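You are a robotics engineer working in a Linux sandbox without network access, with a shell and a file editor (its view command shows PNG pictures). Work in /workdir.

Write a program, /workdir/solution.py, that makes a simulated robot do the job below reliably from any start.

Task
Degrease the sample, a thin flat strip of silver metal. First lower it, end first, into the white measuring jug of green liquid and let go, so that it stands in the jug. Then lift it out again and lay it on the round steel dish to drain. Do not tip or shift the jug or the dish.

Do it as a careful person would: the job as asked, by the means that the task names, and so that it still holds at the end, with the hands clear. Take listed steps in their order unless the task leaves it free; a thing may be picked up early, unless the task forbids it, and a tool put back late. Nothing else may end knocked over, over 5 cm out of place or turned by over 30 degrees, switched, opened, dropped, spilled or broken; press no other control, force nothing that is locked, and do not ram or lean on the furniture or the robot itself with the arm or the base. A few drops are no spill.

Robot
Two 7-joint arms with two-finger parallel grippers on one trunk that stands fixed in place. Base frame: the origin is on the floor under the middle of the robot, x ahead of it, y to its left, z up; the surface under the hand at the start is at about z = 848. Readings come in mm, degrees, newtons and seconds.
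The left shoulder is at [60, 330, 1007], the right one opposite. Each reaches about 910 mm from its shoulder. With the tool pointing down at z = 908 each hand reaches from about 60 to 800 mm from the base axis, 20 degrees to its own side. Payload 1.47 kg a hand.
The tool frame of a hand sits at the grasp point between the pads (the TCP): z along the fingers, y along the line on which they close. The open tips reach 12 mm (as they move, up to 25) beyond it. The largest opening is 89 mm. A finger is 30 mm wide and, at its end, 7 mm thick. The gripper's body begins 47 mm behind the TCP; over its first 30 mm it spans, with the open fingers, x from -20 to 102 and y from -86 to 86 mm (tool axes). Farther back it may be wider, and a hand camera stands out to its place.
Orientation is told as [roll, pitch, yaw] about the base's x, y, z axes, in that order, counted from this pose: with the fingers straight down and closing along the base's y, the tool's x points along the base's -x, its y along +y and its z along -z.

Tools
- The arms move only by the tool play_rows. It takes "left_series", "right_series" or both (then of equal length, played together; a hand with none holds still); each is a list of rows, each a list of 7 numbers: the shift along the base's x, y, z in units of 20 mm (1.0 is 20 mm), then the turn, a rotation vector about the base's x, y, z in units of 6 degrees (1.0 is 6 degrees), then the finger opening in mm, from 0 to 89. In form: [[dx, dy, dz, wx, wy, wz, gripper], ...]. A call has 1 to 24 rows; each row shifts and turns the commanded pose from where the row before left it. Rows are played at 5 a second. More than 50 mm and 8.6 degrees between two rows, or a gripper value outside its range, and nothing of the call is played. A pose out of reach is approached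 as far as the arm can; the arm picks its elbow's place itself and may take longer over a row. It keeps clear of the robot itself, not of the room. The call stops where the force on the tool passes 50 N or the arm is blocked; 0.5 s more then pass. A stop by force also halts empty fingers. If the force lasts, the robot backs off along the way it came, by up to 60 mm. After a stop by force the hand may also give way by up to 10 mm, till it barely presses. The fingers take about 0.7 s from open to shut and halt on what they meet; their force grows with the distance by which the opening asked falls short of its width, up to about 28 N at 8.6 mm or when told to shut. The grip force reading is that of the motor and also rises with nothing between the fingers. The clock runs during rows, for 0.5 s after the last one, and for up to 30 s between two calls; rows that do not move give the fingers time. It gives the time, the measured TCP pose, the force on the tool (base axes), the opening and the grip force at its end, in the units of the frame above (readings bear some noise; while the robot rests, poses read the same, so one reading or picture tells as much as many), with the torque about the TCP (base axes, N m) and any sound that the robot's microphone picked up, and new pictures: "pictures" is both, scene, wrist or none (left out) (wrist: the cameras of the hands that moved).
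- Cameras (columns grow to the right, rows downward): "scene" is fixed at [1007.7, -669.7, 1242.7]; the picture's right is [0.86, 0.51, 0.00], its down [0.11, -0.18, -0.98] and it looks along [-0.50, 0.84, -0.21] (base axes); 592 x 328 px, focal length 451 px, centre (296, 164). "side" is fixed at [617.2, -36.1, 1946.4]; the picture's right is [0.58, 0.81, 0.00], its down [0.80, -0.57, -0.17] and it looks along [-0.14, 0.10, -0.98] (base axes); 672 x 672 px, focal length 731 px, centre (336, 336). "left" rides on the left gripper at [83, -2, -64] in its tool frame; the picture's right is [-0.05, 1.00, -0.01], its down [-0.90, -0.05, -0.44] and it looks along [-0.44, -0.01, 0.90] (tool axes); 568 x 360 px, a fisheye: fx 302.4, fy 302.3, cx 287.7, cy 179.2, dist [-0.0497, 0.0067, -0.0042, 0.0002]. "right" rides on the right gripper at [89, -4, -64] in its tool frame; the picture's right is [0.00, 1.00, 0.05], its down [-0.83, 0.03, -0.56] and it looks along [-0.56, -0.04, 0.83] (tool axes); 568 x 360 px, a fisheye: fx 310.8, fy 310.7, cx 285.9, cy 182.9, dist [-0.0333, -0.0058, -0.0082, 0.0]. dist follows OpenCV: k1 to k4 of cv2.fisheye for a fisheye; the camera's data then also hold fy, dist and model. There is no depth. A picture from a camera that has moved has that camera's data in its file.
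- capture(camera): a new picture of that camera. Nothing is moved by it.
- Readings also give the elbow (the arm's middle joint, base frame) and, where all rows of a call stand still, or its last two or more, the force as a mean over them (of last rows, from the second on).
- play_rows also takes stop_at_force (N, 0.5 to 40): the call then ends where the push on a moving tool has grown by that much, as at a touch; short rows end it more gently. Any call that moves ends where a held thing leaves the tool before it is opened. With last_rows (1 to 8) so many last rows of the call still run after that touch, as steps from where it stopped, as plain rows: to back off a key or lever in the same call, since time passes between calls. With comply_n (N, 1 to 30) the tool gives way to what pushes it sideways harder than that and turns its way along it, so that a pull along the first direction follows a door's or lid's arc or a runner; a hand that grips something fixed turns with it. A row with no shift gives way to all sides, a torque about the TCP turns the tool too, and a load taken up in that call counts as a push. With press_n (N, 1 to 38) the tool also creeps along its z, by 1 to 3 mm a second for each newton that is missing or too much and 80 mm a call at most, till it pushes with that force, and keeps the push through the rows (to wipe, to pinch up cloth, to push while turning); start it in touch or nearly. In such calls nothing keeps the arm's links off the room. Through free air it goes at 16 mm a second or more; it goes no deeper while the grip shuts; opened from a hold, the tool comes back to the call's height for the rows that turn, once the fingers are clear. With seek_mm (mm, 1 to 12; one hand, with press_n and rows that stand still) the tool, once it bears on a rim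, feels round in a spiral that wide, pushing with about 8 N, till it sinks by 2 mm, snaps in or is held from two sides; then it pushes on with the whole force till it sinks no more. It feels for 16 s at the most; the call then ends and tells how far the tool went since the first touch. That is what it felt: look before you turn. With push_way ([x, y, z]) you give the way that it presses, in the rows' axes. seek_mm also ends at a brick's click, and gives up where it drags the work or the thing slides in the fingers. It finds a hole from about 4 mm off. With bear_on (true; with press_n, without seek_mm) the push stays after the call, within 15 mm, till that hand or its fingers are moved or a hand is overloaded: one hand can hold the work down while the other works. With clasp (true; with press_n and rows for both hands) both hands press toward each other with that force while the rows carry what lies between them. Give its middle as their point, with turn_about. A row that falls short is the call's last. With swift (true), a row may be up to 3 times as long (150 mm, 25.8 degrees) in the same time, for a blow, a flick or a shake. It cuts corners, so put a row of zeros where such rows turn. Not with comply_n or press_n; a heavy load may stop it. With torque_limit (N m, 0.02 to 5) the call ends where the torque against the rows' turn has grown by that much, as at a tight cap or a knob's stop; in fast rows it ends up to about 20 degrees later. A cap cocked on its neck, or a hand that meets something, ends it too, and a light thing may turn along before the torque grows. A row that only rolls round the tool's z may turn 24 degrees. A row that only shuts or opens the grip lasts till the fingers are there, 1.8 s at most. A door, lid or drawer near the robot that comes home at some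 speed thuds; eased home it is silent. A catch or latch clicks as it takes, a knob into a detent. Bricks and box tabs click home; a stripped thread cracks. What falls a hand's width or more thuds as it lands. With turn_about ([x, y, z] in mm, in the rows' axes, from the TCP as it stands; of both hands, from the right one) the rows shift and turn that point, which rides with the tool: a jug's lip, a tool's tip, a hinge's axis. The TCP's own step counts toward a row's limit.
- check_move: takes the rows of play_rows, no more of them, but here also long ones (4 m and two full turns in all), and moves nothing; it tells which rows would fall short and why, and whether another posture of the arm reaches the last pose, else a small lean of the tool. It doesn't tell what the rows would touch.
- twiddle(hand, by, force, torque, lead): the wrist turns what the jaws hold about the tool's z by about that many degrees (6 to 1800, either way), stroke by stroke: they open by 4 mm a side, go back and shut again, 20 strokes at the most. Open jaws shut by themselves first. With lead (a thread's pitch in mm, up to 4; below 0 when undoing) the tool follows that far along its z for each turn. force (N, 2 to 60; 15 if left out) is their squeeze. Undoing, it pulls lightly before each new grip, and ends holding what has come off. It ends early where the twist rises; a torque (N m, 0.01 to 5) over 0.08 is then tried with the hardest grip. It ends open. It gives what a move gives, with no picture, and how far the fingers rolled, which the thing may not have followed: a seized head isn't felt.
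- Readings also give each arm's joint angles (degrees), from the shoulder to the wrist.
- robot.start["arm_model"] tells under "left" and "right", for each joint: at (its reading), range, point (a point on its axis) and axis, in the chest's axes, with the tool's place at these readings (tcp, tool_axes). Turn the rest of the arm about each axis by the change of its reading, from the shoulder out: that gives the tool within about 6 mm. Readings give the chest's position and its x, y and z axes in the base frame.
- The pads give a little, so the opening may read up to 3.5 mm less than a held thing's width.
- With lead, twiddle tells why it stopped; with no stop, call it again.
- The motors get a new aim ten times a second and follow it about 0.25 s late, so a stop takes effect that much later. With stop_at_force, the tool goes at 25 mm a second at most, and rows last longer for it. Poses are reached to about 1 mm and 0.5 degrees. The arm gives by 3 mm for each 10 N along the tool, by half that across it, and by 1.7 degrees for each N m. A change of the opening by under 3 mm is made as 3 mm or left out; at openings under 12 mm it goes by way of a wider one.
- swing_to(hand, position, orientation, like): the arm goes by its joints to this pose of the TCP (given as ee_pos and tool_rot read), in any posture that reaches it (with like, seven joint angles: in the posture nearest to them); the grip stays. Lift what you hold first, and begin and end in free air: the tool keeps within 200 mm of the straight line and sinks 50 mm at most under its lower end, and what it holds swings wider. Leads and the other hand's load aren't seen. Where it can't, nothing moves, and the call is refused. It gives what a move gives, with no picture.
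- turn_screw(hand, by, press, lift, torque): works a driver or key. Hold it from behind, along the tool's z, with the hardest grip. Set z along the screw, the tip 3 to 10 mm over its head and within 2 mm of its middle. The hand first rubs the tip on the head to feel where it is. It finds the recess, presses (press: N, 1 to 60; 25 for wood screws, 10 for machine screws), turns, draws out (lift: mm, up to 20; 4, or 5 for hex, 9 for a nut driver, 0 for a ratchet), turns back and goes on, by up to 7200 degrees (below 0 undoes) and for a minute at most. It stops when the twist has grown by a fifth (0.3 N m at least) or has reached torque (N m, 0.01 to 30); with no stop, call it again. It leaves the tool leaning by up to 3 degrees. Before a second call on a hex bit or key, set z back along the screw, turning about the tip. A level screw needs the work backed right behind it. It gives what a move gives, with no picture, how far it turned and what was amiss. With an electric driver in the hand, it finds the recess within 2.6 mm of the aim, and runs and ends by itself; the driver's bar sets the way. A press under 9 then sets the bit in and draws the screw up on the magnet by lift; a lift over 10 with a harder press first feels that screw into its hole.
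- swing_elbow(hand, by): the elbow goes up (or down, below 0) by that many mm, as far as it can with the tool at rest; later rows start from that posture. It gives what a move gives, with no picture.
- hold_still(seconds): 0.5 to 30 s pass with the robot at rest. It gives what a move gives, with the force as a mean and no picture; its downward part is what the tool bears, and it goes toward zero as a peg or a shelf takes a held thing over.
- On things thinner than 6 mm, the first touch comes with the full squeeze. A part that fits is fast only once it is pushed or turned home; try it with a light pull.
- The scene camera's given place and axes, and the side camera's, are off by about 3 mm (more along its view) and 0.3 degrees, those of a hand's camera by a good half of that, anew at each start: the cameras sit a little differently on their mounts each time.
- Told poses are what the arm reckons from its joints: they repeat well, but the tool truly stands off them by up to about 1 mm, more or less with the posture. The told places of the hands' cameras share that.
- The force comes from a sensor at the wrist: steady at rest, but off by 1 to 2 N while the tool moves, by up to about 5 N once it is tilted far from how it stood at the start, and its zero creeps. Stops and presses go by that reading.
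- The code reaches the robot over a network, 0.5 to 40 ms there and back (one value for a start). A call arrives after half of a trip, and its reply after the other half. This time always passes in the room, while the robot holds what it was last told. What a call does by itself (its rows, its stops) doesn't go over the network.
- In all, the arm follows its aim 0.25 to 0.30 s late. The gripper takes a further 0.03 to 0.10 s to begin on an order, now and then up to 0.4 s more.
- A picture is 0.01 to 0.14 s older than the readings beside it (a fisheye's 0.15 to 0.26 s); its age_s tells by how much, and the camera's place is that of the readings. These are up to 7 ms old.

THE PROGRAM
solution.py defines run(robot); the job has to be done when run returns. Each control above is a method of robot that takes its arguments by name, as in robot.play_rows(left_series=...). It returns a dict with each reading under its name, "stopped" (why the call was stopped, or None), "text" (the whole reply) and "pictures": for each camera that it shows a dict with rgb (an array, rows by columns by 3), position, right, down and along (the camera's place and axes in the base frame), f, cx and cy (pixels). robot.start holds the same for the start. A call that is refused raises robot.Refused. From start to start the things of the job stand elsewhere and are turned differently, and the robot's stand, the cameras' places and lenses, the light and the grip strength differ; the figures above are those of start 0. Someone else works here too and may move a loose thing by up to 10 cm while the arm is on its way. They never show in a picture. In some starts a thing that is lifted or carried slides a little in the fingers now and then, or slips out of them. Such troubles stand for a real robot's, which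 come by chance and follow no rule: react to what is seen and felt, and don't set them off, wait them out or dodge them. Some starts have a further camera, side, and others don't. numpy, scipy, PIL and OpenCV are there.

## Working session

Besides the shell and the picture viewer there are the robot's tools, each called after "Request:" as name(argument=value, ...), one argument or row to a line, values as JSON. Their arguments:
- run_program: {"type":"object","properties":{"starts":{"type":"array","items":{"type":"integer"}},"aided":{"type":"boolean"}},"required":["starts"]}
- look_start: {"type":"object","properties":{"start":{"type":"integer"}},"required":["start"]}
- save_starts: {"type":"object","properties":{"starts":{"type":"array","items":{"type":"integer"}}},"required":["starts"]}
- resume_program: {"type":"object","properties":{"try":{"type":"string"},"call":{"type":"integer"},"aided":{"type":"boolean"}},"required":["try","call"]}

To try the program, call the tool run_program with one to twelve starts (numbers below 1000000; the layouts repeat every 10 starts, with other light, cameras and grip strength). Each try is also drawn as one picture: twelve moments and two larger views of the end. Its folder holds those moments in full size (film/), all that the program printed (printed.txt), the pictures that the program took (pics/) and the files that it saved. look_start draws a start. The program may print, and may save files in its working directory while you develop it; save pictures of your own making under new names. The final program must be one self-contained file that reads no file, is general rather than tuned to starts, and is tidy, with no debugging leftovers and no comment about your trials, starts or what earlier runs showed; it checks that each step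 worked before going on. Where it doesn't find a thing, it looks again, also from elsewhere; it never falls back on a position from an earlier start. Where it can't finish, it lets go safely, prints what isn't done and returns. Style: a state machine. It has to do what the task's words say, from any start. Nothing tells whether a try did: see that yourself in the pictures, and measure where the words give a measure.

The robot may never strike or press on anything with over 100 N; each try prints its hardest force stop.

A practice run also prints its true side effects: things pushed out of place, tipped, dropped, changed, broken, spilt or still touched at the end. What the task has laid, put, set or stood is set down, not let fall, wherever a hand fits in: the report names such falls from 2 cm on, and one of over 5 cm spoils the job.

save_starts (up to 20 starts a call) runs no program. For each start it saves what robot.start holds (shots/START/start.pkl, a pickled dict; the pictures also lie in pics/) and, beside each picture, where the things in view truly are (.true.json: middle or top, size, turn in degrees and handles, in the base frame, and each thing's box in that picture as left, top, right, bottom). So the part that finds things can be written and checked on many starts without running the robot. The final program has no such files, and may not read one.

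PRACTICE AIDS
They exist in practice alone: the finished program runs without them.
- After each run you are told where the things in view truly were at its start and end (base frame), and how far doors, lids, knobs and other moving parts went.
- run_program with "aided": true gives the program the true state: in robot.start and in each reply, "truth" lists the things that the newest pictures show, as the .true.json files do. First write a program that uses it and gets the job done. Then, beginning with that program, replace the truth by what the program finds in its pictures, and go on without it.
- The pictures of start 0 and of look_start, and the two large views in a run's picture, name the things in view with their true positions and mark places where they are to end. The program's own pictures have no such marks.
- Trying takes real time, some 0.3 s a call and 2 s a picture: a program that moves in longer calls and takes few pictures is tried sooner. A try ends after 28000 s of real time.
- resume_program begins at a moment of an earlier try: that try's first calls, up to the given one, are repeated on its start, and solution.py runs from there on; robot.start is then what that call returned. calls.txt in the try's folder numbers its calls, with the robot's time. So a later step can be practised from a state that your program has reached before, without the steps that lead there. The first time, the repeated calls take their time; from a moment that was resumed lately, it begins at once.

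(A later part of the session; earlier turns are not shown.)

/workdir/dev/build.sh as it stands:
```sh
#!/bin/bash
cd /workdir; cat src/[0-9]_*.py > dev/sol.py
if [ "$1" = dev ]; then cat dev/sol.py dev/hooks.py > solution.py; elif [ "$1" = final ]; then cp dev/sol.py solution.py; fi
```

```bash
cd /workdir && bash dev/build.sh dev && cat src/3_arm.py src/5_rig.py && cat dev/sum.sh
```

```text
# ---------------------------------------------------------------------------- the arms

WIDE_OPEN, SHUT = 89.0, 0.0
PAD = 30.0
EMPTY_SWING, LADEN_SWING = 0.003, 0.01      # what a degree of joint travel weighs against strain
TOOL_DOWN = np.diag([-1.0, 1.0, -1.0])
FINGER_EDGES = (((12, 44.5, 10.8), (-12, 44.5, 10.8), 14), ((-14.8, 44.5, 7), (-14.8, 44.5, -23), 20),
                ((14.9, 47.2, 10.3), (14.9, 50, 10.3), 10), ((14.9, 51.3, 9), (14.9, 51.3, 0), 9),
                ((14.9, 52.5, -5), (14.9, 52.5, -23), 12))


def tip_reach(opening):
    """How far the finger tips stand beyond the TCP."""
    return np.interp(opening, (0, 20, 40, 50, 60, 70, 89), (25, 25.5, 24.3, 23.1, 21.2, 18.7, 12.4))


def withdrawn(tool, distance):
    """The tool's pose moved upward, as steeply as the plane of its pads allows."""
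    return shift(distance * unit(Z - tool[2, 1] * tool[:3, 1])) @ tool


@dataclass
class OpenFingers:
    """The wide open fingers as their own camera sees them."""
    pose: np.ndarray

    def outline(self, eye):
        lines = [carry(self.pose, np.linspace(*edge) * (1, side, 1))
                 for edge, side in product(FINGER_EDGES, (-1, 1))]
        return joined((line, unit(np.gradient(line, axis=0)), np.ones(len(line), bool)) for line in lines)


def angle_about(axis, start, end):
    return np.degrees(np.arctan2(np.cross(start, end) @ axis,
                                 (start * end).sum(-1) - (start @ axis) * (end @ axis)))


def two_turns(outer, inner, start, end, branch):
    """The angles about two crossed axes that bring `start` to `end`; NaN where there are none."""
    on_outer, on_inner = end @ outer, start @ inner
    rest = (start * start).sum(-1) - on_outer ** 2 - on_inner ** 2
    rest = branch * np.sqrt(np.where(rest > 0, rest, np.nan))
    between = np.outer(on_outer, outer) + np.outer(on_inner, inner) + np.outer(rest, np.cross(outer, inner))
    return angle_about(outer, between, end), angle_about(inner, start, between)


class Arm:
    """The readings, the kinematics and the shape of one arm."""

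    def __init__(self, name, start):
        self.name, self.order = name, WIDE_OPEN
        self.load, self.grip_width = None, 0.0
        self.read(start)
        model, chest = start["arm_model"][name], shift(start["chest position"])
        chest[:3, :3] = np.array(start["chest axes"]).T
        self.points = carry(chest, model["point"])
        self.axes = unit(np.array(model["axis"]) @ chest[:3, :3].T)
        self.model_joints, self.limits = np.array(model["at"]), np.array(model["range"]).T
        self.model_tool = chest @ shift(model["tcp"])
        self.model_tool[:3, :3] @= Rotation.from_matrix(np.array(model["tool_axes"]).T).as_matrix()
        self.shoulder, self.wrist = self.points[1], self.points[5]
        bends = np.arange(*self.limits[:, 3], 0.5) - self.model_joints[3]
        spans = norm(carry(self.joint(3, bends), self.wrist) - self.shoulder)
        self.spans, self.bends = spans[:spans.argmax():-1], bends[:spans.argmax():-1]
        camera = start["pictures"][name]
        self.camera = shift(camera["position"])
        self.camera[:3, :3] = np.array([camera["right"], camera["down"], camera["along"]]).T
        self.camera = inverse(self.pose) @ self.camera
        self.camera_error = np.zeros(3)

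    def read(self, reply):
        self.pose = shift(reply[f"{self.name}_ee_pos"])
        angles = Rotation.from_euler("xyz", reply[f"{self.name}_tool_rot"], degrees=True)
        self.pose[:3, :3] = angles.as_matrix() @ TOOL_DOWN
        self.joints = np.array(reply[f"{self.name}_joint angles"])
        self.opening = reply[f"{self.name}_grip_width"]
        self.force = np.array(reply[f"{self.name}_wrist_force"])

    def joint(self, index, change):
        return turn(self.axes[index], change, self.points[index])

    def forward(self, postures):
        """For rows of joint angles: the tool's poses, the joints' places and their axes."""
        moved, points, axes = np.eye(4), [], []
        for index, change in enumerate((postures - self.model_joints).T):
            moved = moved @ self.joint(index, change)
            points.append(carry(moved, self.points[index]))
            axes.append(moved[:, :3, :3] @ self.axes[index])
        return moved @ self.model_tool, np.stack(points, 1), np.stack(axes, 1)

    def postures(self, pose):
        """The postures that reach a pose, solved in closed form for many angles of the last joint."""
        last, wrist_side, shoulder_side = np.array(list(product(range(-168, 169, 3), (-1, 1), (-1, 1)))).T
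        change = np.zeros((7, len(last)))
        change[6] = last - self.model_joints[6]
        rest = pose @ inverse(self.model_tool) @ self.joint(6, -change[6])
        span = carry(rest, self.wrist) - self.shoulder
        change[3] = np.interp(norm(span), self.spans, self.bends, np.nan, np.nan)
        if np.isnan(change[3]).all():
            return np.zeros((0, 7))
        change[4:6] = two_turns(self.axes[4], self.axes[5], -(span[:, None] @ rest[:, :3, :3])[:, 0],
                                carry(self.joint(3, -change[3]), self.shoulder) - self.wrist, wrist_side)
        for index in (5, 4, 3):
            rest = rest @ self.joint(index, -change[index])
        change[:2] = two_turns(self.axes[0], self.axes[1], self.axes[2][None],
                               rest[:, :3, :3] @ self.axes[2], shoulder_side)
        rest = self.joint(1, -change[1]) @ self.joint(0, -change[0]) @ rest
        change[2] = angle_about(self.axes[2], self.axes[1], rest[:, :3, :3] @ self.axes[1])
        joints = wrap(change.T + self.model_joints)
        allowed = ((joints > self.limits[0] + 5) & (joints < self.limits[1] - 5)).all(1)
        return joints[allowed & (abs(joints[:, [0, 2, 4]]) < (130, 110, 125)).all(1)]

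    def strain(self, postures):
        """How awkward each posture is: near a limit, stretched, twisted, low or singular."""
        tools, points, axes = self.forward(postures)
        slack = np.minimum(postures - self.limits[0], self.limits[1] - postures)
        reserve = self.spans[-1] - norm(points[:, 5] - self.shoulder)
        jacobian = np.concatenate([axes, np.cross(axes, place_of(tools)[:, None] - points) / 400], -1)
        ease = np.linalg.svd(jacobian, compute_uv=False)[:, -1]
        return (2 * np.exp(-slack / 12).sum(1) + 5 * np.exp(-reserve / 10) + 2 * np.exp(-ease / 0.05)
                + 0.4 * ((postures[:, [2, 4]] / 90) ** 2).sum(1)
                + np.maximum((self.shoulder[2] + 80 - points[:, 3, 2]) / 100, 0) ** 2)

    def effort(self, pose, weight=0.0):
        """The strain of the easiest posture for the pose, plus `weight` for each degree on the way to it."""
        postures = self.postures(pose)[::2]
        return min(self.strain(postures) + weight * norm(postures - self.joints)) if len(postures) else np.inf

    def posture_near(self, pose, joints, weight):
        """An easy posture for the pose that is close to the joint angles; None if out of reach."""
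        postures = self.postures(pose)
        if not len(postures):
            return None
        return postures[np.argmin(self.strain(postures) + weight * norm(postures - joints))]

    def within_reach(self, pose):
        """The pose, drawn toward the shoulder till it is reached with ease; None if that doesn't help."""
        poses = (shift(-nearer * heading(self.facing(place_of(pose)))) @ pose for nearer in range(0, 200, 25))
        return next((each for each in poses if self.effort(each) < 2), None)

    def held(self, pose):
        return self.load.at(pose @ self.load.pose)

    def cover(self):
        """How much of the held strip's length lies between the pads."""
        line = carry(self.load.pose, np.arange(-self.load.length / 2, self.load.length / 2)[:, None] * X)
        return np.sum((abs(line[:, 0]) < PAD / 2) & (line[:, 2] < tip_reach(self.opening) + 2))

    def hand(self, pose):
        """The boxes of the hand as it is now, and of what it holds, with the tool at the pose."""
        parts = [self.fingers(pose, self.opening), self.body(pose)]
        return parts + [self.held(pose).boxes()] if self.load else parts

    def fingers(self, pose, opening):
        inner, tip = opening / 2, tip_reach(opening)
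        low = np.array([(-15, inner, tip - 42), (-12, inner - 3, tip - 55), (-12, inner - 5, -78)])
        high = np.array([(15, inner + 8, tip), (12, inner + 24, tip - 38), (12, inner + 43, tip - 55)])
        return Boxes(pose, np.vstack([low, np.where(Y, -high, low)]), np.vstack([high, np.where(Y, -low, high)]))

    def body(self, pose):
        """The gripper's housing, the wrist, and the camera on its stalk."""
        x, y, z = place_of(self.camera)
        low = [(-27, -53, -80), (-40, -53, -290), (-58, -22, -120), (-110, -110, -285),
               (x - 14, y - 18, z - 32), (35, y - 7, -130)]
        high = [(27, 53, -45), (40, 53, -80), (-28, 22, -78), (110, 110, -205),
                (x + 30, y + 18, z + 10), (x, y + 7, z - 20)]
        return Boxes(pose, np.array(low), np.array(high))

    def links(self):
        """The upper arm and the forearm as they stand."""
        points = self.forward(self.joints[None])[1][0]
        for start, end in (points[[1, 3]], points[[3, 5]]):
            way = end - start
            pose = sloped(start, azimuth_of(way), np.degrees(np.arcsin(unit(way)[2])))
            yield Boxes(pose, np.full((1, 3), -55), np.array([[norm(way) + 50, 55, 55]]))

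    def aimed(self, point, distance, azimuth, slant, sway=0.0):
        """The tool pose whose camera looks down at a point, which then shows above the fingers."""
        sight = sloped(point, azimuth, slant - 90) @ turn(Z, sway) @ shift(-distance * X)
        return sight @ turn(Y, 98) @ turn(Z, -90) @ inverse(self.camera)

    def facing(self, point):
        return azimuth_of(point - self.shoulder)


# ---------------------------------------------------------------------------- moving and looking

class Setback(Exception):
    """A step has not worked."""


class Refusal(Setback):
    """The robot has not accepted a call."""


class Mishap(Setback):
    """A thing has slid, slipped or been moved."""


class Rig:
    """The robot's controls, each with a check that it did what was asked."""

    def __init__(self, robot):
        self.robot = robot
        self.arms = [Arm(name, robot.start) for name in ("left", "right")]
        self.cameras = list(robot.start["pictures"])
        self.table = self.arms[0].shoulder[2] - 160
        self.things = []
        for arm in self.arms:
            if arm.opening > WIDE_OPEN - 1:
                view = View(robot.start["pictures"][arm.name])
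                seen = fit(lambda change: OpenFingers(arm.pose @ shift(change)), [2.5] * 3, [view])
                arm.camera_error = place_of(inverse(arm.pose) @ seen.pose)
        self.first_views = [self.view(*named) for named in robot.start["pictures"].items()]

    def view(self, camera, picture):
        view = View(picture)
        for arm in self.arms:
            view.blockers.append(arm.fingers(arm.pose, arm.opening))
            if arm.name == camera:
                view.eye -= arm.pose[:3, :3] @ arm.camera_error
            else:
                view.blockers += [arm.body(arm.pose), *arm.links()]
        return view

    def look(self, *cameras):
        self.call("hold_still", seconds=0.5)
        return [self.view(name, self.robot.capture(camera=name)["pictures"][name]) for name in cameras]

    def past_load(self, views):
        return [view.behind(*(arm.held(arm.pose) for arm in self.arms if arm.load)) for view in views]

    def call(self, control, **arguments):
        """Runs a control; tells why it was stopped, if it was."""
        try:
            reply = getattr(self.robot, control)(**arguments)
        except self.robot.Refused as refusal:
            raise Refusal(f"{control} was refused: {refusal}") from refusal
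        for arm in self.arms:
            arm.read(reply)
        for arm in self.arms:
            if arm.load and (arm.opening < 0.7 * arm.grip_width or "left the tool" in str(reply["stopped"])):
                arm.load = None
                raise Mishap("the strip has slipped out of the fingers")
        return reply["stopped"]

    def grip(self, arm, opening):
        arm.order = float(opening)
        self.call("play_rows", **{f"{arm.name}_series": [[0.0] * 6 + [arm.order]] * 2})

    def feel(self, arm, goal, step, force=None):
        """Goes straight toward the goal by `step` a row; tells whether a touch ended the move."""
        way, twist = place_of(goal - arm.pose), turn_between(arm.pose, goal)
        count = int(max(norm(way) / step, norm(twist) / 3)) + 1
        row = [*(way / count / 20).tolist(), *(twist / count / 6).tolist(), arm.order]
        guard = {"stop_at_force": force} if force else {}
        for done in range(0, count, 24):
            if self.call("play_rows", **{f"{arm.name}_series": [row] * min(count - done, 24)}, **guard):
                return True
        if norm(place_of(goal - arm.pose)) > 4 or norm(turn_between(arm.pose, goal)) > 3:
            raise Setback("the hand has fallen short of its goal")
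        return False

    def glide(self, arm, goal, step=12, force=None):
        if self.feel(arm, goal, step, force):
            raise Setback("the hand has met something on its way")

    def room(self, arm, pose, obstacles):
        """The least distance of the hand and its load from the things and from the table's clutter."""
        return min(min(part.gaps(obstacles).min(), part.corners()[..., 2].min() - self.table - CLUTTER)
                   for part in arm.hand(pose))

    def obstacles(self):
        return np.vstack([np.zeros((0, 3)), *(thing.surface() for thing in self.things)])

    def route(self, arm, goal, end, cruise):
        """Postures on the way to the goal that keep the load on a straight course, `cruise` high at least."""
        anchor = arm.load.centre if arm.load else np.zeros(3)
        first, last = carry(arm.pose, anchor), carry(goal, anchor)
        count = int(abs(end - arm.joints).max() / (40 if arm.load else 70)) + 1
        postures = []
        for part in np.linspace(0, 1, count + 1):
            spot, blend = first + part * (last - first), arm.joints + part * (end - arm.joints)
            if 0 < part < 1 or spot[2] < cruise:
                spot[2] = max(spot[2], cruise)
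                pose = arm.forward(blend[None])[0][0]
                easy = arm.within_reach(shift(spot - carry(pose, anchor)) @ pose)
                postures.append(blend if easy is None else arm.posture_near(easy, blend, 0.05))
        return np.array([*postures, end])

    def routes(self, arm, goal, end):
        """Ever higher routes to the goal; the last ones raise the whole arm at the shoulder."""
        for cruise in self.table + np.arange(0, 420, 30):
            yield self.route(arm, goal, end, cruise)
        blends = np.linspace(arm.joints, end, int(abs(end - arm.joints).max() / 40) + 2)
        for angle in (10, 20, 30):
            yield np.array([*(blends - angle * np.eye(7)[1]), end])

    def travel(self, arm, goal, then=None):
        """Swings through free air to the goal, into a posture that also suits the pose `then`."""
        end, weight = arm.joints, LADEN_SWING if arm.load else EMPTY_SWING
        for pose in (goal,) if then is None else (then, goal):
            end, weight = arm.posture_near(pose, end, weight), 0.03
            if end is None:
                raise Setback("a pose is out of reach")
        obstacles, routes = self.obstacles(), []
        wanted = min(18, *(self.room(arm, pose, obstacles) for pose in (arm.pose, goal))) - 4
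        for postures in self.routes(arm, goal, end):
            steps = np.linspace([arm.joints, *postures[:-1]], postures, 12).reshape(-1, 7)
            routes.append((min(self.room(arm, pose, obstacles) for pose in arm.forward(steps)[0]), postures))
            if routes[-1][0] > wanted:
                break
        room, postures = max(routes, key=lambda route: route[0])
        if room < min(wanted, 4):
            raise Setback("there is no free way for the arm")
        for pose, posture in zip([*arm.forward(postures)[0][:-1], goal], postures):
            self.swing(arm, pose, posture)

    def swing(self, arm, pose, posture):
        """One short leg of a route: by the joints or, where that is refused, in a straight line."""
        angles = Rotation.from_matrix(pose[:3, :3] @ TOOL_DOWN).as_euler("xyz", degrees=True)
        try:
            if self.call("swing_to", hand=arm.name, position=place_of(pose).tolist(),
                         orientation=angles.tolist(), like=posture.tolist()):
                raise Setback("the arm has met something on its way")
        except Refusal:
            self.glide(arm, pose)

    def park(self, arm):
        """Takes the hand up and aside, where its camera overlooks the table."""
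        pose = arm.aimed(np.array([640, 0, self.table]), 700, -50 * np.sign(arm.shoulder[1]), 48)
        if norm(place_of(pose - arm.pose)) > 20:
            self.travel(arm, pose)

    def make_room_for(self, arm):
        for other in self.arms:
            if other is not arm:
                self.park(other)

    def inspect(self, point, distance, swerve=0):
        """Two views of a point, by the arm that takes them most easily, facing `swerve` off its own line."""
        obstacles, options = self.obstacles(), []
        arms = [arm for arm in self.arms if arm.load] or self.arms
        for arm, slant, farther in product(arms, range(0, 51, 10), (0, 40, 80, 140)):
            azimuth = arm.facing(point) + swerve
            poses = [arm.aimed(point, distance + farther, azimuth, slant, sway) for sway in (-16, 16)]
            poses.sort(key=lambda pose: norm(place_of(pose - arm.pose)))
            if min(self.room(arm, pose, obstacles) for pose in poses) > 25:
                cost = slant / 20 + farther / 40 + norm(place_of(poses[0] - arm.pose)) / 200
                options.append((cost + sum(map(arm.effort, poses)), arm, poses))
        cost, arm, poses = min(options, key=lambda option: option[0], default=(np.inf, None, None))
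        views = []
        if cost < np.inf:
            self.make_room_for(arm)
            for pose in poses:
                self.travel(arm, pose)
                views += self.past_load(self.look(arm.name))
        return views

    def overviews(self):
        """Sets of views of the whole table, and then of its parts from other places."""
        for arm in self.arms:
            if not arm.load:
                self.park(arm)
        yield self.past_load(self.look(*self.cameras))
        for y, x in product((0, -260, 260), (480, 760)):
            if views := self.inspect(np.array([x, y, self.table]), 400):
                yield views


#!/bin/bash
# compact story of each try of a run
for f in /workdir/runs/$1*/printed.txt; do printf "\n%s:" $(basename $(dirname $f)); awk '/^    #/{n=$1} /^  PLAN/{printf " %s(%s%.0f s%d%s%s)", $2,substr($3,1,1),$5,$7,($(NF-2)<10?" FACE":""),($NF>0?" sag" $NF:"")} /^== (rearrange|put_back)/{printf " %s",$2} /^[A-Z_]+:|^END|^Done|^Not|^The|Error|!!/{printf " %s %s;", n, substr($0,1,70)}' $f | sed -e 's/the strip has //g; s/pivoting/lay/g; s/#[0-9]* END//; s/the strip is //g; s/\.0//g; s/stood in the jug and now lies on the dish.//; s/ out of the fingers//g; s/ in the fingers//g; s/no longer where it was/GONE/g; s/  */ /g' | cut -c1-${2:-700}; done
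```

Request:
run_program(
  starts=[200,201,202,203,204,205,206,207,208,209],
  aided=true,
)

```text
start 200: the program ran to its end; ended at 265 s after 156 calls; force stops 0; side effects: none; picture: runs/017_start200/film.png
truly, at the start (base frame, mm): marked flat bar middle [425.0, -7.0, 851.0], turned -1.0 degrees; measuring jug middle [638.0, -18.0, 903.0], turned 27.0 degrees; steel parts dish middle [794.0, 87.0, 869.0], turned 111.0 degrees; sanding block middle [570.0, -299.0, 863.0], turned -78.0 degrees
truly, at the end (base frame, mm): marked flat bar middle [783.0, 88.0, 880.0], turned -15.0 degrees; measuring jug middle [638.0, -17.0, 903.0], turned 27.0 degrees; steel parts dish middle [794.0, 87.0, 869.0], turned 111.0 degrees; sanding block middle [570.0, -299.0, 863.0], turned -78.0 degrees

start 201: the program ran to its end; ended at 320 s after 174 calls; force stops 0; side effects: none; picture: runs/017_start201/film.png
truly, at the start (base frame, mm): marked flat bar middle [389.0, -45.0, 854.0], turned 72.0 degrees; measuring jug middle [614.0, -153.0, 906.0], turned 3.0 degrees; steel parts dish middle [748.0, 98.0, 872.0], turned -62.0 degrees
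truly, at the end (base frame, mm): marked flat bar middle [739.0, 108.0, 884.0], turned 135.0 degrees; measuring jug middle [615.0, -153.0, 906.0], turned 3.0 degrees; steel parts dish middle [748.0, 98.0, 872.0], turned -62.0 degrees

start 202: the program ran to its end; ended at 175 s after 111 calls; force stops 0; side effects: none; picture: runs/017_start202/film.png
truly, at the start (base frame, mm): marked flat bar middle [357.0, -94.0, 855.0], turned 26.0 degrees; measuring jug middle [721.0, 56.0, 908.0], turned -26.0 degrees; steel parts dish middle [575.0, 172.0, 873.0], turned -21.0 degrees; sanding block middle [562.0, -245.0, 867.0], turned 0.0 degrees
truly, at the end (base frame, mm): marked flat bar middle [594.0, 178.0, 886.0], turned 15.0 degrees; measuring jug middle [721.0, 56.0, 908.0], turned -26.0 degrees; steel parts dish middle [575.0, 172.0, 873.0], turned -21.0 degrees; sanding block middle [562.0, -245.0, 867.0], turned 0.0 degrees

start 203: the program ran to its end; ended at 175 s after 115 calls; force stops 0; side effects: none; picture: runs/017_start203/film.png
truly, at the start (base frame, mm): marked flat bar middle [443.0, -157.0, 857.0], turned -42.0 degrees; measuring jug middle [799.0, -232.0, 909.0], turned -35.0 degrees; steel parts dish middle [626.0, -108.0, 875.0], turned -77.0 degrees
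truly, at the end (base frame, mm): marked flat bar middle [626.0, -95.0, 886.0], turned -91.0 degrees; measuring jug middle [799.0, -232.0, 909.0], turned -35.0 degrees; steel parts dish middle [626.0, -108.0, 875.0], turned -77.0 degrees

start 204: the program ran to its end; ended at 224 s after 130 calls; force stops 0; side effects: none; picture: runs/017_start204/film.png
truly, at the start (base frame, mm): marked flat bar middle [536.0, -274.0, 853.0], turned 52.0 degrees; measuring jug middle [842.0, -142.0, 905.0], turned 35.0 degrees; steel parts dish middle [833.0, 115.0, 871.0], turned -155.0 degrees
truly, at the end (base frame, mm): marked flat bar middle [853.0, 125.0, 884.0], turned -151.0 degrees; measuring jug middle [843.0, -142.0, 905.0], turned 34.0 degrees; steel parts dish middle [833.0, 115.0, 871.0], turned -155.0 degrees

start 205: the program ran to its end; ended at 503 s after 378 calls; force stops 0; side effects: none; picture: runs/017_start205/film.png
truly, at the start (base frame, mm): marked flat bar middle [601.0, -205.0, 851.0], turned -53.0 degrees; measuring jug middle [729.0, 66.0, 903.0], turned 48.0 degrees; steel parts dish middle [852.0, -44.0, 869.0], turned 177.0 degrees
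truly, at the end (base frame, mm): marked flat bar middle [702.0, 80.0, 922.0], turned 91.0 degrees; measuring jug middle [724.0, 69.0, 903.0], turned 50.0 degrees; steel parts dish middle [838.0, -49.0, 869.0], turned -174.0 degrees

start 206: the program ran to its end; ended at 255 s after 158 calls; force stops 0; side effects: none; picture: runs/017_start206/film.png
truly, at the start (base frame, mm): marked flat bar middle [422.0, -134.0, 852.0], turned -147.0 degrees; measuring jug middle [645.0, -226.0, 904.0], turned -51.0 degrees; steel parts dish middle [853.0, -7.0, 870.0], turned -33.0 degrees
truly, at the end (base frame, mm): marked flat bar middle [829.0, -11.0, 883.0], turned -177.0 degrees; measuring jug middle [646.0, -226.0, 904.0], turned -51.0 degrees; steel parts dish middle [853.0, -7.0, 870.0], turned -33.0 degrees

start 207: the program ran to its end; ended at 231 s after 134 calls; force stops 0; side effects: none; picture: runs/017_start207/film.png
truly, at the start (base frame, mm): marked flat bar middle [482.0, -85.0, 849.0], turned 175.0 degrees; measuring jug middle [650.0, -162.0, 901.0], turned -125.0 degrees; steel parts dish middle [740.0, 180.0, 867.0], turned -174.0 degrees; sanding block middle [553.0, -254.0, 861.0], turned -92.0 degrees
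truly, at the end (base frame, mm): marked flat bar middle [733.0, 190.0, 878.0], turned -60.0 degrees; measuring jug middle [650.0, -162.0, 901.0], turned -125.0 degrees; steel parts dish middle [740.0, 180.0, 867.0], turned -174.0 degrees; sanding block middle [553.0, -254.0, 861.0], turned -92.0 degrees

start 208: the program ran to its end; ended at 189 s after 120 calls; force stops 0; side effects: none; picture: runs/017_start208/film.png
truly, at the start (base frame, mm): marked flat bar middle [732.0, 144.0, 861.0], turned -151.0 degrees; measuring jug middle [788.0, -86.0, 914.0], turned 143.0 degrees; steel parts dish middle [606.0, 11.0, 879.0], turned -49.0 degrees; wire brush middle [581.0, 180.0, 879.0], turned -161.0 degrees
truly, at the end (base frame, mm): marked flat bar middle [618.0, 9.0, 891.0], turned 0.0 degrees; measuring jug middle [788.0, -86.0, 914.0], turned 143.0 degrees; steel parts dish middle [606.0, 11.0, 879.0], turned -49.0 degrees; lift table pump handle middle [279.0, -407.0, 795.0], turned to 0.0 degrees (shut 0.0, open 40.0)
truly, parts that move: lift table pump handle turns from 0 (shut) to 40 (open) degrees: 0 at the start, 0 to 0 on the way, 0 at the end

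start 209: the program ran to its end; ended at 314 s after 177 calls; force stops 0; side effects: none; picture: runs/017_start209/film.png
truly, at the start (base frame, mm): marked flat bar middle [509.0, -116.0, 849.0], turned -145.0 degrees; measuring jug middle [614.0, 33.0, 901.0], turned -24.0 degrees; steel parts dish middle [736.0, 262.0, 867.0], turned 0.0 degrees; sanding block middle [609.0, -182.0, 861.0], turned -95.0 degrees
truly, at the end (base frame, mm): marked flat bar middle [725.0, 254.0, 879.0], turned -135.0 degrees; measuring jug middle [614.0, 33.0, 901.0], turned -24.0 degrees; steel parts dish middle [736.0, 262.0, 867.0], turned 0.0 degrees
```

```bash
cd /workdir && bash dev/sum.sh 017 2500
```

```text
017_start200: take(r8 s0) dip(r9 s0) take(l7 s25) lay(l3 s26) #107 LAY: slid; lay(l2 s66) #154 Done: ; 154 calls 264.8 s cpu 105;

017_start201: take(l8 s0) #42 TAKE: slipped; take(r12 s0) #70 TAKE: slipped; take(r12 s0) dip(r10 s0) take(l7 s15) lay(l3 s16) #174 Done: ; 174 calls 320.2 s cpu 132;

017_start202: take(l5 s0) dip(l5 s1) take(l2 s15) lay(l2 s15) #111 Done: ; 111 calls 174.5 s cpu 53;

017_start203: take(r5 s0) dip(r6 s0) take(r3 s15) lay(r2 s16) #115 Done: ; 115 calls 174.9 s cpu 47;

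017_start204: take(r16 s0) #30 TAKE: GONE; take(r16 s0) dip(r16 s0) take(r13 s35) restand(l999 s-180) lay(r7 s37) #130 Done: ; 130 calls 223.6 s cpu 76;

017_start205: take(r10 s0) dip(r11 s0) take(r6 s25) lay(r6 s21) #97 LAY: slid; lay(r13 s86 sag40) take(r34 s35) dip(r999 s66) lay(r10 s36 sag30) put_back #149 !! moved dish [852, -44, 869] -> [838, -49, 869]; #157 PUT_BACK: slid; dip(r13 s126) take(r54 s50) restand(l37 s75) rearrange #217 REARRANGE: found no support; lay(l999 s70) dip(l999 s70) lay(l999 s70) #218 CHECK_HOLD: the strip can't be set down as it is held; lay(l999 s69) dip(l999 s69) lay(l999 s69) #229 CHECK_HOLD: the strip can't be set down as it is held; lay(l999 s69) dip(l999 s69) lay(l999 s69) #240 CHECK_HOLD: the strip can't be set down as it is held; lay(l999 s69) dip(l999 s69) lay(l999 s69) #251 CHECK_HOLD: the strip can't be set down as it is held; lay(l999 s69) dip(l999 s69) lay(l999 s69) #262 CHECK_HOLD: the strip can't be set down as it is held; lay(l999 s69) dip(l999 s69) lay(l999 s69) #273 CHECK_HOLD: the strip can't be set down as it is held; lay(l999 s69) dip(l999 s69) lay(l999 s69) #284 CHECK_HOLD: the strip can't be set down as it is held; lay(l999 s69) dip(l999 s69) lay(l999 s69) #295 CHECK_HOLD: the strip can't be set down as it is held; lay(l999 s69) dip(l999 s69) lay(l999 s69) #306 CHECK_HOLD: the strip can't be set down as it is held; lay(l999 s69) dip(l999 s69) lay(l999 s69) #317 CHECK_HOLD: the strip can't be set down as it is held; lay(l999 s69) dip(l999 s69) lay(l999 s69) #328 CHECK_HOLD: the strip can't be set down as it is held; lay(l999 s69) dip(l999 s69) lay(l999 s69) #339 CHECK_HOLD: the strip can't be set down as it is held; lay(l999 s69) dip(l999 s69) lay(l999 s69) #350 CHECK_HOLD: the strip can't be set down as it is held; lay(l999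 s70) dip(l999 s70) lay(l999 s70) #361 CHECK_HOLD: the strip can't be set down as it is held; lay(l999 s70) #361 !! moved jug [729, 67, 903] -> [727, 68, 903]; #372 !! moved jug [727, 68, 903] -> [725, 69, 903]; #378 Not done: laying the strip on the dish.; 378 calls 503.2 s cpu 208;

017_start206: take(l12 s0) dip(l18 s-4) #52 DIP: slid; dip(l21 s0) take(r12 s30) restand(l999 s-180) lay(r7 s26) #108 LAY: slid; lay(r9 s93 sag20) #158 Done: ; 158 calls 254.6 s cpu 105;

017_start207: take(l7 s0) #33 TAKE: GONE; take(l7 s0) dip(l6 s-1) take(l3 s15) lay(l3 s16) #134 Done: ; 134 calls 231.1 s cpu 82;

017_start208: take(l9 s0) dip(l10 s0) take(r4 s0) lay(r2 s-1) #120 Done: ; 120 calls 188.9 s cpu 46;

017_start209: take(l7 s0) #47 TAKE: slipped; take(l8 s0) dip(l7 s0) #79 DIP: slipped; take(l7 s0) dip(l6 s0) take(l3 s15) lay(l2 s15) #177 Done: ; 177 calls 314.1 s cpu 123;
```

View /workdir/runs/017_start205/film.png

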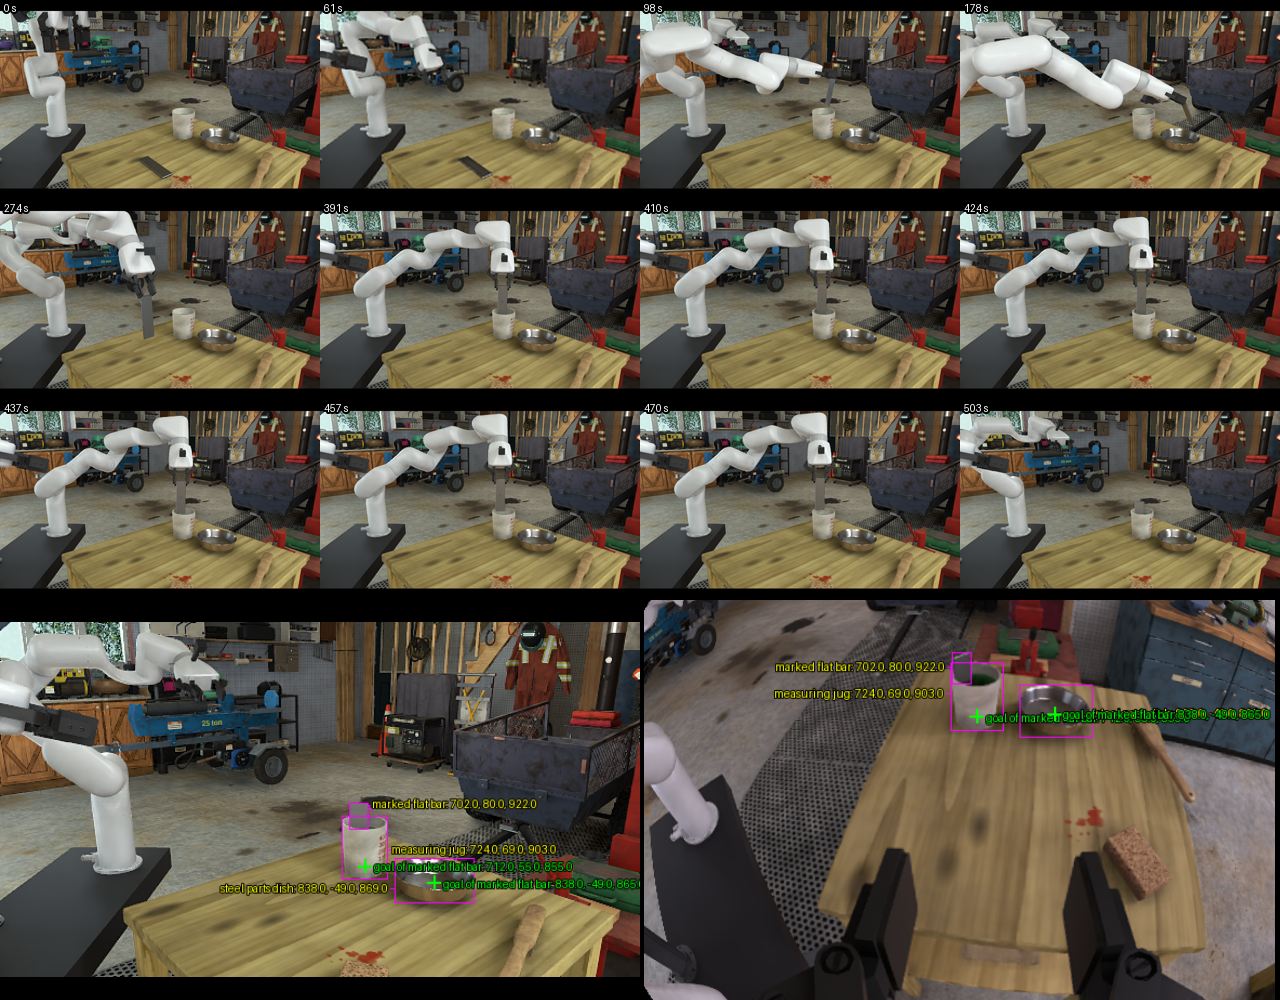

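```bash
cd /workdir && cat dev/seg.sh; bash dev/seg.sh 017_start205 84 160 | cut -c1-230
```

```text
#!/bin/bash
# seg.sh run from to
awk -v a=$2 -v b=$3 '/^    #/{n=substr($1,2)+0} n>=a && n<=b && NF && !/check_vessels|^== (find_v|recover|check)/' /workdir/runs/$1/printed.txt | sed -e 's/size.*ERR/ERR/' -e 's/\.0\b//g' -e 's/  */ /g' -e 's/stopped in row.*/STOP/' -e 's/\[ /[/g' | cut -c1-150
 #85 146s play_ r [739.9 54.4 986.9] F[-0.2 -0.2 -0.1] g53.5/0.1 bar [745, 57, 922] y15 t79 
 #86 147s play_ r [739.8 54.7 987. ] F[-0.2 0.1 0. ] g40.5/22 bar [746, 57, 922] y14 t80 rel [51.5 0.2 40.2] 
 #87 149s play_ r [739.9 54.7 999.1] F[-0.5 -0.2 -2.6] g40.5/21.8 bar [746, 57, 933] y13 t80 rel [52.4 0.1 40.8] 
 #88 152s play_ r [739.8 54. 1122.3] F[-0.2 -0.2 -2.8] g40.5/21.7 bar [745, 56, 1057] y14 t80 rel [52.2 0. 39.6] 
 SEE measure_hold v17 sup 0.73 [0.59, 0.71, 0.79, 0.85] strip [744. 55.7 1052.6] az 16.3 tilt 78.9 ERR [-1. -0.3 -4.4] (yaw 14 tilt 80)
 PLAN pivoting right cost 6.2 slant 21 roll 0 g [67.4 -0. 17.8] az -150 rise -7.2 tool [811.1 -71.4 895.9] span 41 sag 0
== lay #93 t=153 cpu=52
 #94 158s swing r [773.7 -5.5 1107.3] F[-0.3 -0.4 -2.6] g40.5/21.5 dq 2 bar [771, 29, 1051] y-62 t67 rel [52.7 0.5 39.9] 
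 #95 160s swing r [785.8 -54.3 1078.7] F[0. -0.2 -2.6] g40/21.6 dq 1 bar [798, 1, 1043] y-90 t49 rel [51.9 0.6 42.3] 
 #96 161s swing r [784.5 -77. 1053.8] F[0.4 -0.1 -2.6] g40/21.1 dq 1 bar [822, -24, 1035] y-119 t25 rel [50.6 0.7 44.8] 
 #97 163s swing r [787.1 -79. 1044.8] F[-0.1 -0.8 -2.2] g40/21.6 dq 1 bar [792, -77, 976] y29 t99 rel [-28.7 1. 62.8] 
 SEE measure_hold v20 sup 0.72 [0.67, 0.83, 0.72, 0.59] strip [789.5 -78.6 977.3] az 31.7 tilt 82.1 ERR [-2.5 -0.6 2.3] (yaw 31 tilt 100)
 SEE drift v23 sup 0.48 [0.48] dish [849.1 -47.4 890.2] r 77.4 h 43.4 handle None ERR [-2.9 -3.4 0.2] yaw 177
LAY: the strip has slid in the fingers
 SEE measure_hold v26 sup 0.72 [0.63, 0.89, 0.64, 0.58] strip [789. -78.9 974.8] az 31.8 tilt 82.2 ERR [-3. -0.9 -0.2] (yaw 31 tilt 100)
 PLAN pivoting right cost 12.7 slant 86 roll 0 g [72.4 0. 1. ] az -165 rise 21.3 tool [769.4 -69.5 917.2] span 41 sag 40
== lay #112 t=170 cpu=59
 #113 175s swing r [806.2 -67.3 1047.7] F[0.1 0.1 -2.3] g40/21.3 dq 1 bar [831, -60, 983] y-169 t82 rel [-28.6 0.9 63.5] 
 #114 177s swing r [826.1 -54.9 1045. ] F[-0.1 -0.2 -2.5] g40/21.1 dq 1 bar [870, -44, 992] y-165 t64 rel [-28.8 0.8 63.4] 
 SEE measure_hold v29 sup 0.64 [0.57, 0.77, 0.57, 0.61] strip [868.5 -43.4 989.8] az -165.2 tilt 61.2 ERR [-1.5 -0.4 -2.2] (yaw -165 tilt 64)
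 SEE drift v32 sup 0.33 [0.33] dish [847.6 -45. 890.2] r 77.4 h 43.4 handle None ERR [-4.4 -1. 0.2] yaw 177
 #120 182s play_ r [818.5 -53. 1038.7] F[0. -0.3 -2.6] g40/21.1 bar [863, -42, 986] y-165 t64 rel [-28.6 0.8 63.7] 
 #121 185s play_ r [819.5 -52.6 1001. ] F[-0.1 0. -2.6] g40/21.5 bar [864, -41, 948] y-165 t64 rel [-28.8 0.2 64. ] 
 #122 189s play_ r [819.7 -51.9 978.5] F[0.3 0.2 -1.2] g40/21.4 bar [864, -41, 926] y-165 t63 rel [-28.7 1. 63.3] STOP
 #123 191s play_ r [805.7 -55.9 971.8] F[-0.7 -0.1 1.6] g40/21.1 bar [856, -43, 922] y-165 t57 rel [-23.7 0.6 67.9] 
 #124 192s play_ r [793.4 -59.3 958.8] F[-0.9 -0.6 0.3] g40/20.8 bar [851, -45, 915] y-165 t47 rel [-15. 1.1 72.2] 
 #125 194s play_ r [782.8 -61.3 947.7] F[-0.3 -0.6 -0.6] g40/21.1 bar [844, -46, 909] y-165 t40 rel [-8.7 1.1 73.5] 
 #126 196s play_ r [773. -64.3 934.7] F[-0.7 -0.3 -0.5] g40/21.4 bar [839, -47, 902] y-165 t32 rel [-0.5 0.3 75.7] 
 #127 198s play_ r [766.1 -66.8 921.7] F[-0.3 -0.6 -0.8] g40/21 bar [835, -49, 895] y-165 t25 rel [5.7 0.7 75.8] 
 #128 200s play_ r [766.1 -66.8 920.1] F[-0.2 -0.2 0.4] g53.5/0.1 bar [835, -46, 881] y-165 t13 
 #129 202s play_ r [765.9 -66.4 977.7] F[-0.2 0. -0.2] g53.5/0 bar [835, -46, 881] y-165 t13 
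== find_strip #129 t=202 cpu=62
 #130 203s swing r [766. -66.1 1057. ] F[0. 0. 0.2] g53.5/0.1 dq 2 bar [835, -46, 881] y-165 t13 
 #131 205s swing r [721. -49.7 1057. ] F[0. -0.3 -0.2] g53.5/0.1 dq 1 bar [835, -46, 881] y-165 t13 
 #132 206s swing r [720.9 -50.6 1040.4] F[0.1 -0.1 0.1] g53.5/0.1 dq 1 bar [835, -46, 881] y-165 t13 
 #135 209s swing r [751.1 -129.2 1036.5] F[0.1 -0.5 0. ] g53.5/0 dq 0 bar [835, -46, 881] y-165 t13 
 SEE drift v33 sup 0.45 [0.42, 0.49] dish [848.3 -48.1 890.2] r 77.4 h 43.4 handle None ERR [-3.7 -4.1 0.2] yaw 177
 SEE strip_near v34 sup 0.51 [0.9, 0.24] strip [840.8 -50.8 849.7] az 17.5 tilt 0 ERR [5.8 -4.8 -31.3] (yaw -165 tilt 13)
 SEE strip_near v35 sup 0.85 [0.91, 0.95] strip [834.8 -46.2 877.3] az -164.6 tilt 15.9 ERR [-0.2 -0.2 -3.7] (yaw -165 tilt 13)
== choose_grasp #137 t=210 cpu=84
 PLAN take right cost 34 slant 35 roll 0 g [71.3 0. 22.1] az -165 rise 15.6 tool [774.6 -63.9 917.8] span 40 sag 0
== take #137 t=210 cpu=95
 #138 241s play_ r [751.3 -129.6 1036.4] F[0. -0.3 0. ] g53.5/0 bar [835, -46, 881] y-165 t13 
 #139 242s swing r [775.5 -66.6 975.7] F[0. -0.2 -0.2] g53.5/0.1 dq 1 bar [835, -46, 881] y-165 t13 
 #140 245s play_ r [774.7 -65.9 949. ] F[0.2 0. -0.1] g53.5/0.1 bar [835, -46, 881] y-165 t13 
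 SEE offset_of v36 sup 0.90 [0.98] strip [835.6 -45.4 877. ] az -164.6 tilt 15.9 ERR [0.6 0.6 -4. ] (yaw -165 tilt 13)
 #143 248s play_ r [774.4 -62.9 927. ] F[0.3 0. 0. ] g53.5/0.1 bar [835, -46, 881] y-165 t13 
 SEE offset_of v37 sup 0.90 [0.99] strip [836.1 -45.2 876.9] az -165 tilt 15.9 ERR [1.1 0.8 -4.1] (yaw -165 tilt 13)
 #146 251s play_ r [774.2 -63.2 916.6] F[0.5 -0.1 0. ] g53.5/0.1 bar [835, -46, 881] y-165 t13 
 #147 253s play_ r [774.5 -63.5 917. ] F[0.1 -0.1 -0.1] g40/22.1 bar [835, -46, 881] y-165 t13 rel [47.4 0.2 54.9] 
 #148 254s play_ r [773.9 -63.5 929.3] F[0.3 0.2 -1.8] g40/22.1 bar [833, -46, 888] y-164 t18 rel [44.5 0.1 59.4] 
 #149 256s play_ r [774.8 -63.5 979.7] F[-0.3 -0.3 -1. ] g40/21.7 bar [819, -49, 913] y-162 t43 rel [21.5 0.4 78.4] 
 SEE measure_hold v38 sup 0.74 [0.79, 0.63, 0.59, 0.92] strip [820. -48.2 911.1] az -162.4 tilt 46.4 ERR [1. 0.8 -1.9] (yaw -162 tilt 43)
 PLAN dip right cost 999 slant 66 roll 0 g [82.5 -0. 12.7] az -162 rise 46.3 tool [774.6 -63.5 979.5] span 40 sag 0
 PLAN pivoting right cost 10.4 slant 36 roll 0 g [74. -0. 19.2] az 126 rise -0.1 tool [558. -147. 869.1] span 40 sag 30
== put_back #154 t=257 cpu=98
 !! moved dish [852, -44, 869] -> [838, -49, 869]
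 #155 263s swing r [703. -90.6 1006. ] F[-0.2 -0.5 -1.2] g40/21.9 dq 2 bar [751, -100, 939] y172 t43 rel [23.6 -3.1 79.5] 
 #156 264s swing r [634. -122.4 1025.1] F[0.3 -0.1 -2.7] g40/21.4 dq 2 bar [630, -134, 936] y57 t90 rel [-39.8 0.6 80.7] 
 #157 266s swing r [570.7 -162. 1044.7] F[0. 0.2 -2.7] g40/21.3 dq 5 bar [578, -174, 955] y122 t83 rel [-41.1 0.1 80.9] 
 SEE measure_hold v41 sup 0.64 [0.35, 0.56, 0.94, 0] strip [573.2 -167.2 974.6] az -42.3 tilt 86.3 ERR [-4.8 6.8 19.6] (yaw 122 tilt 83)
PUT_BACK: the strip has slid in the fingers
```

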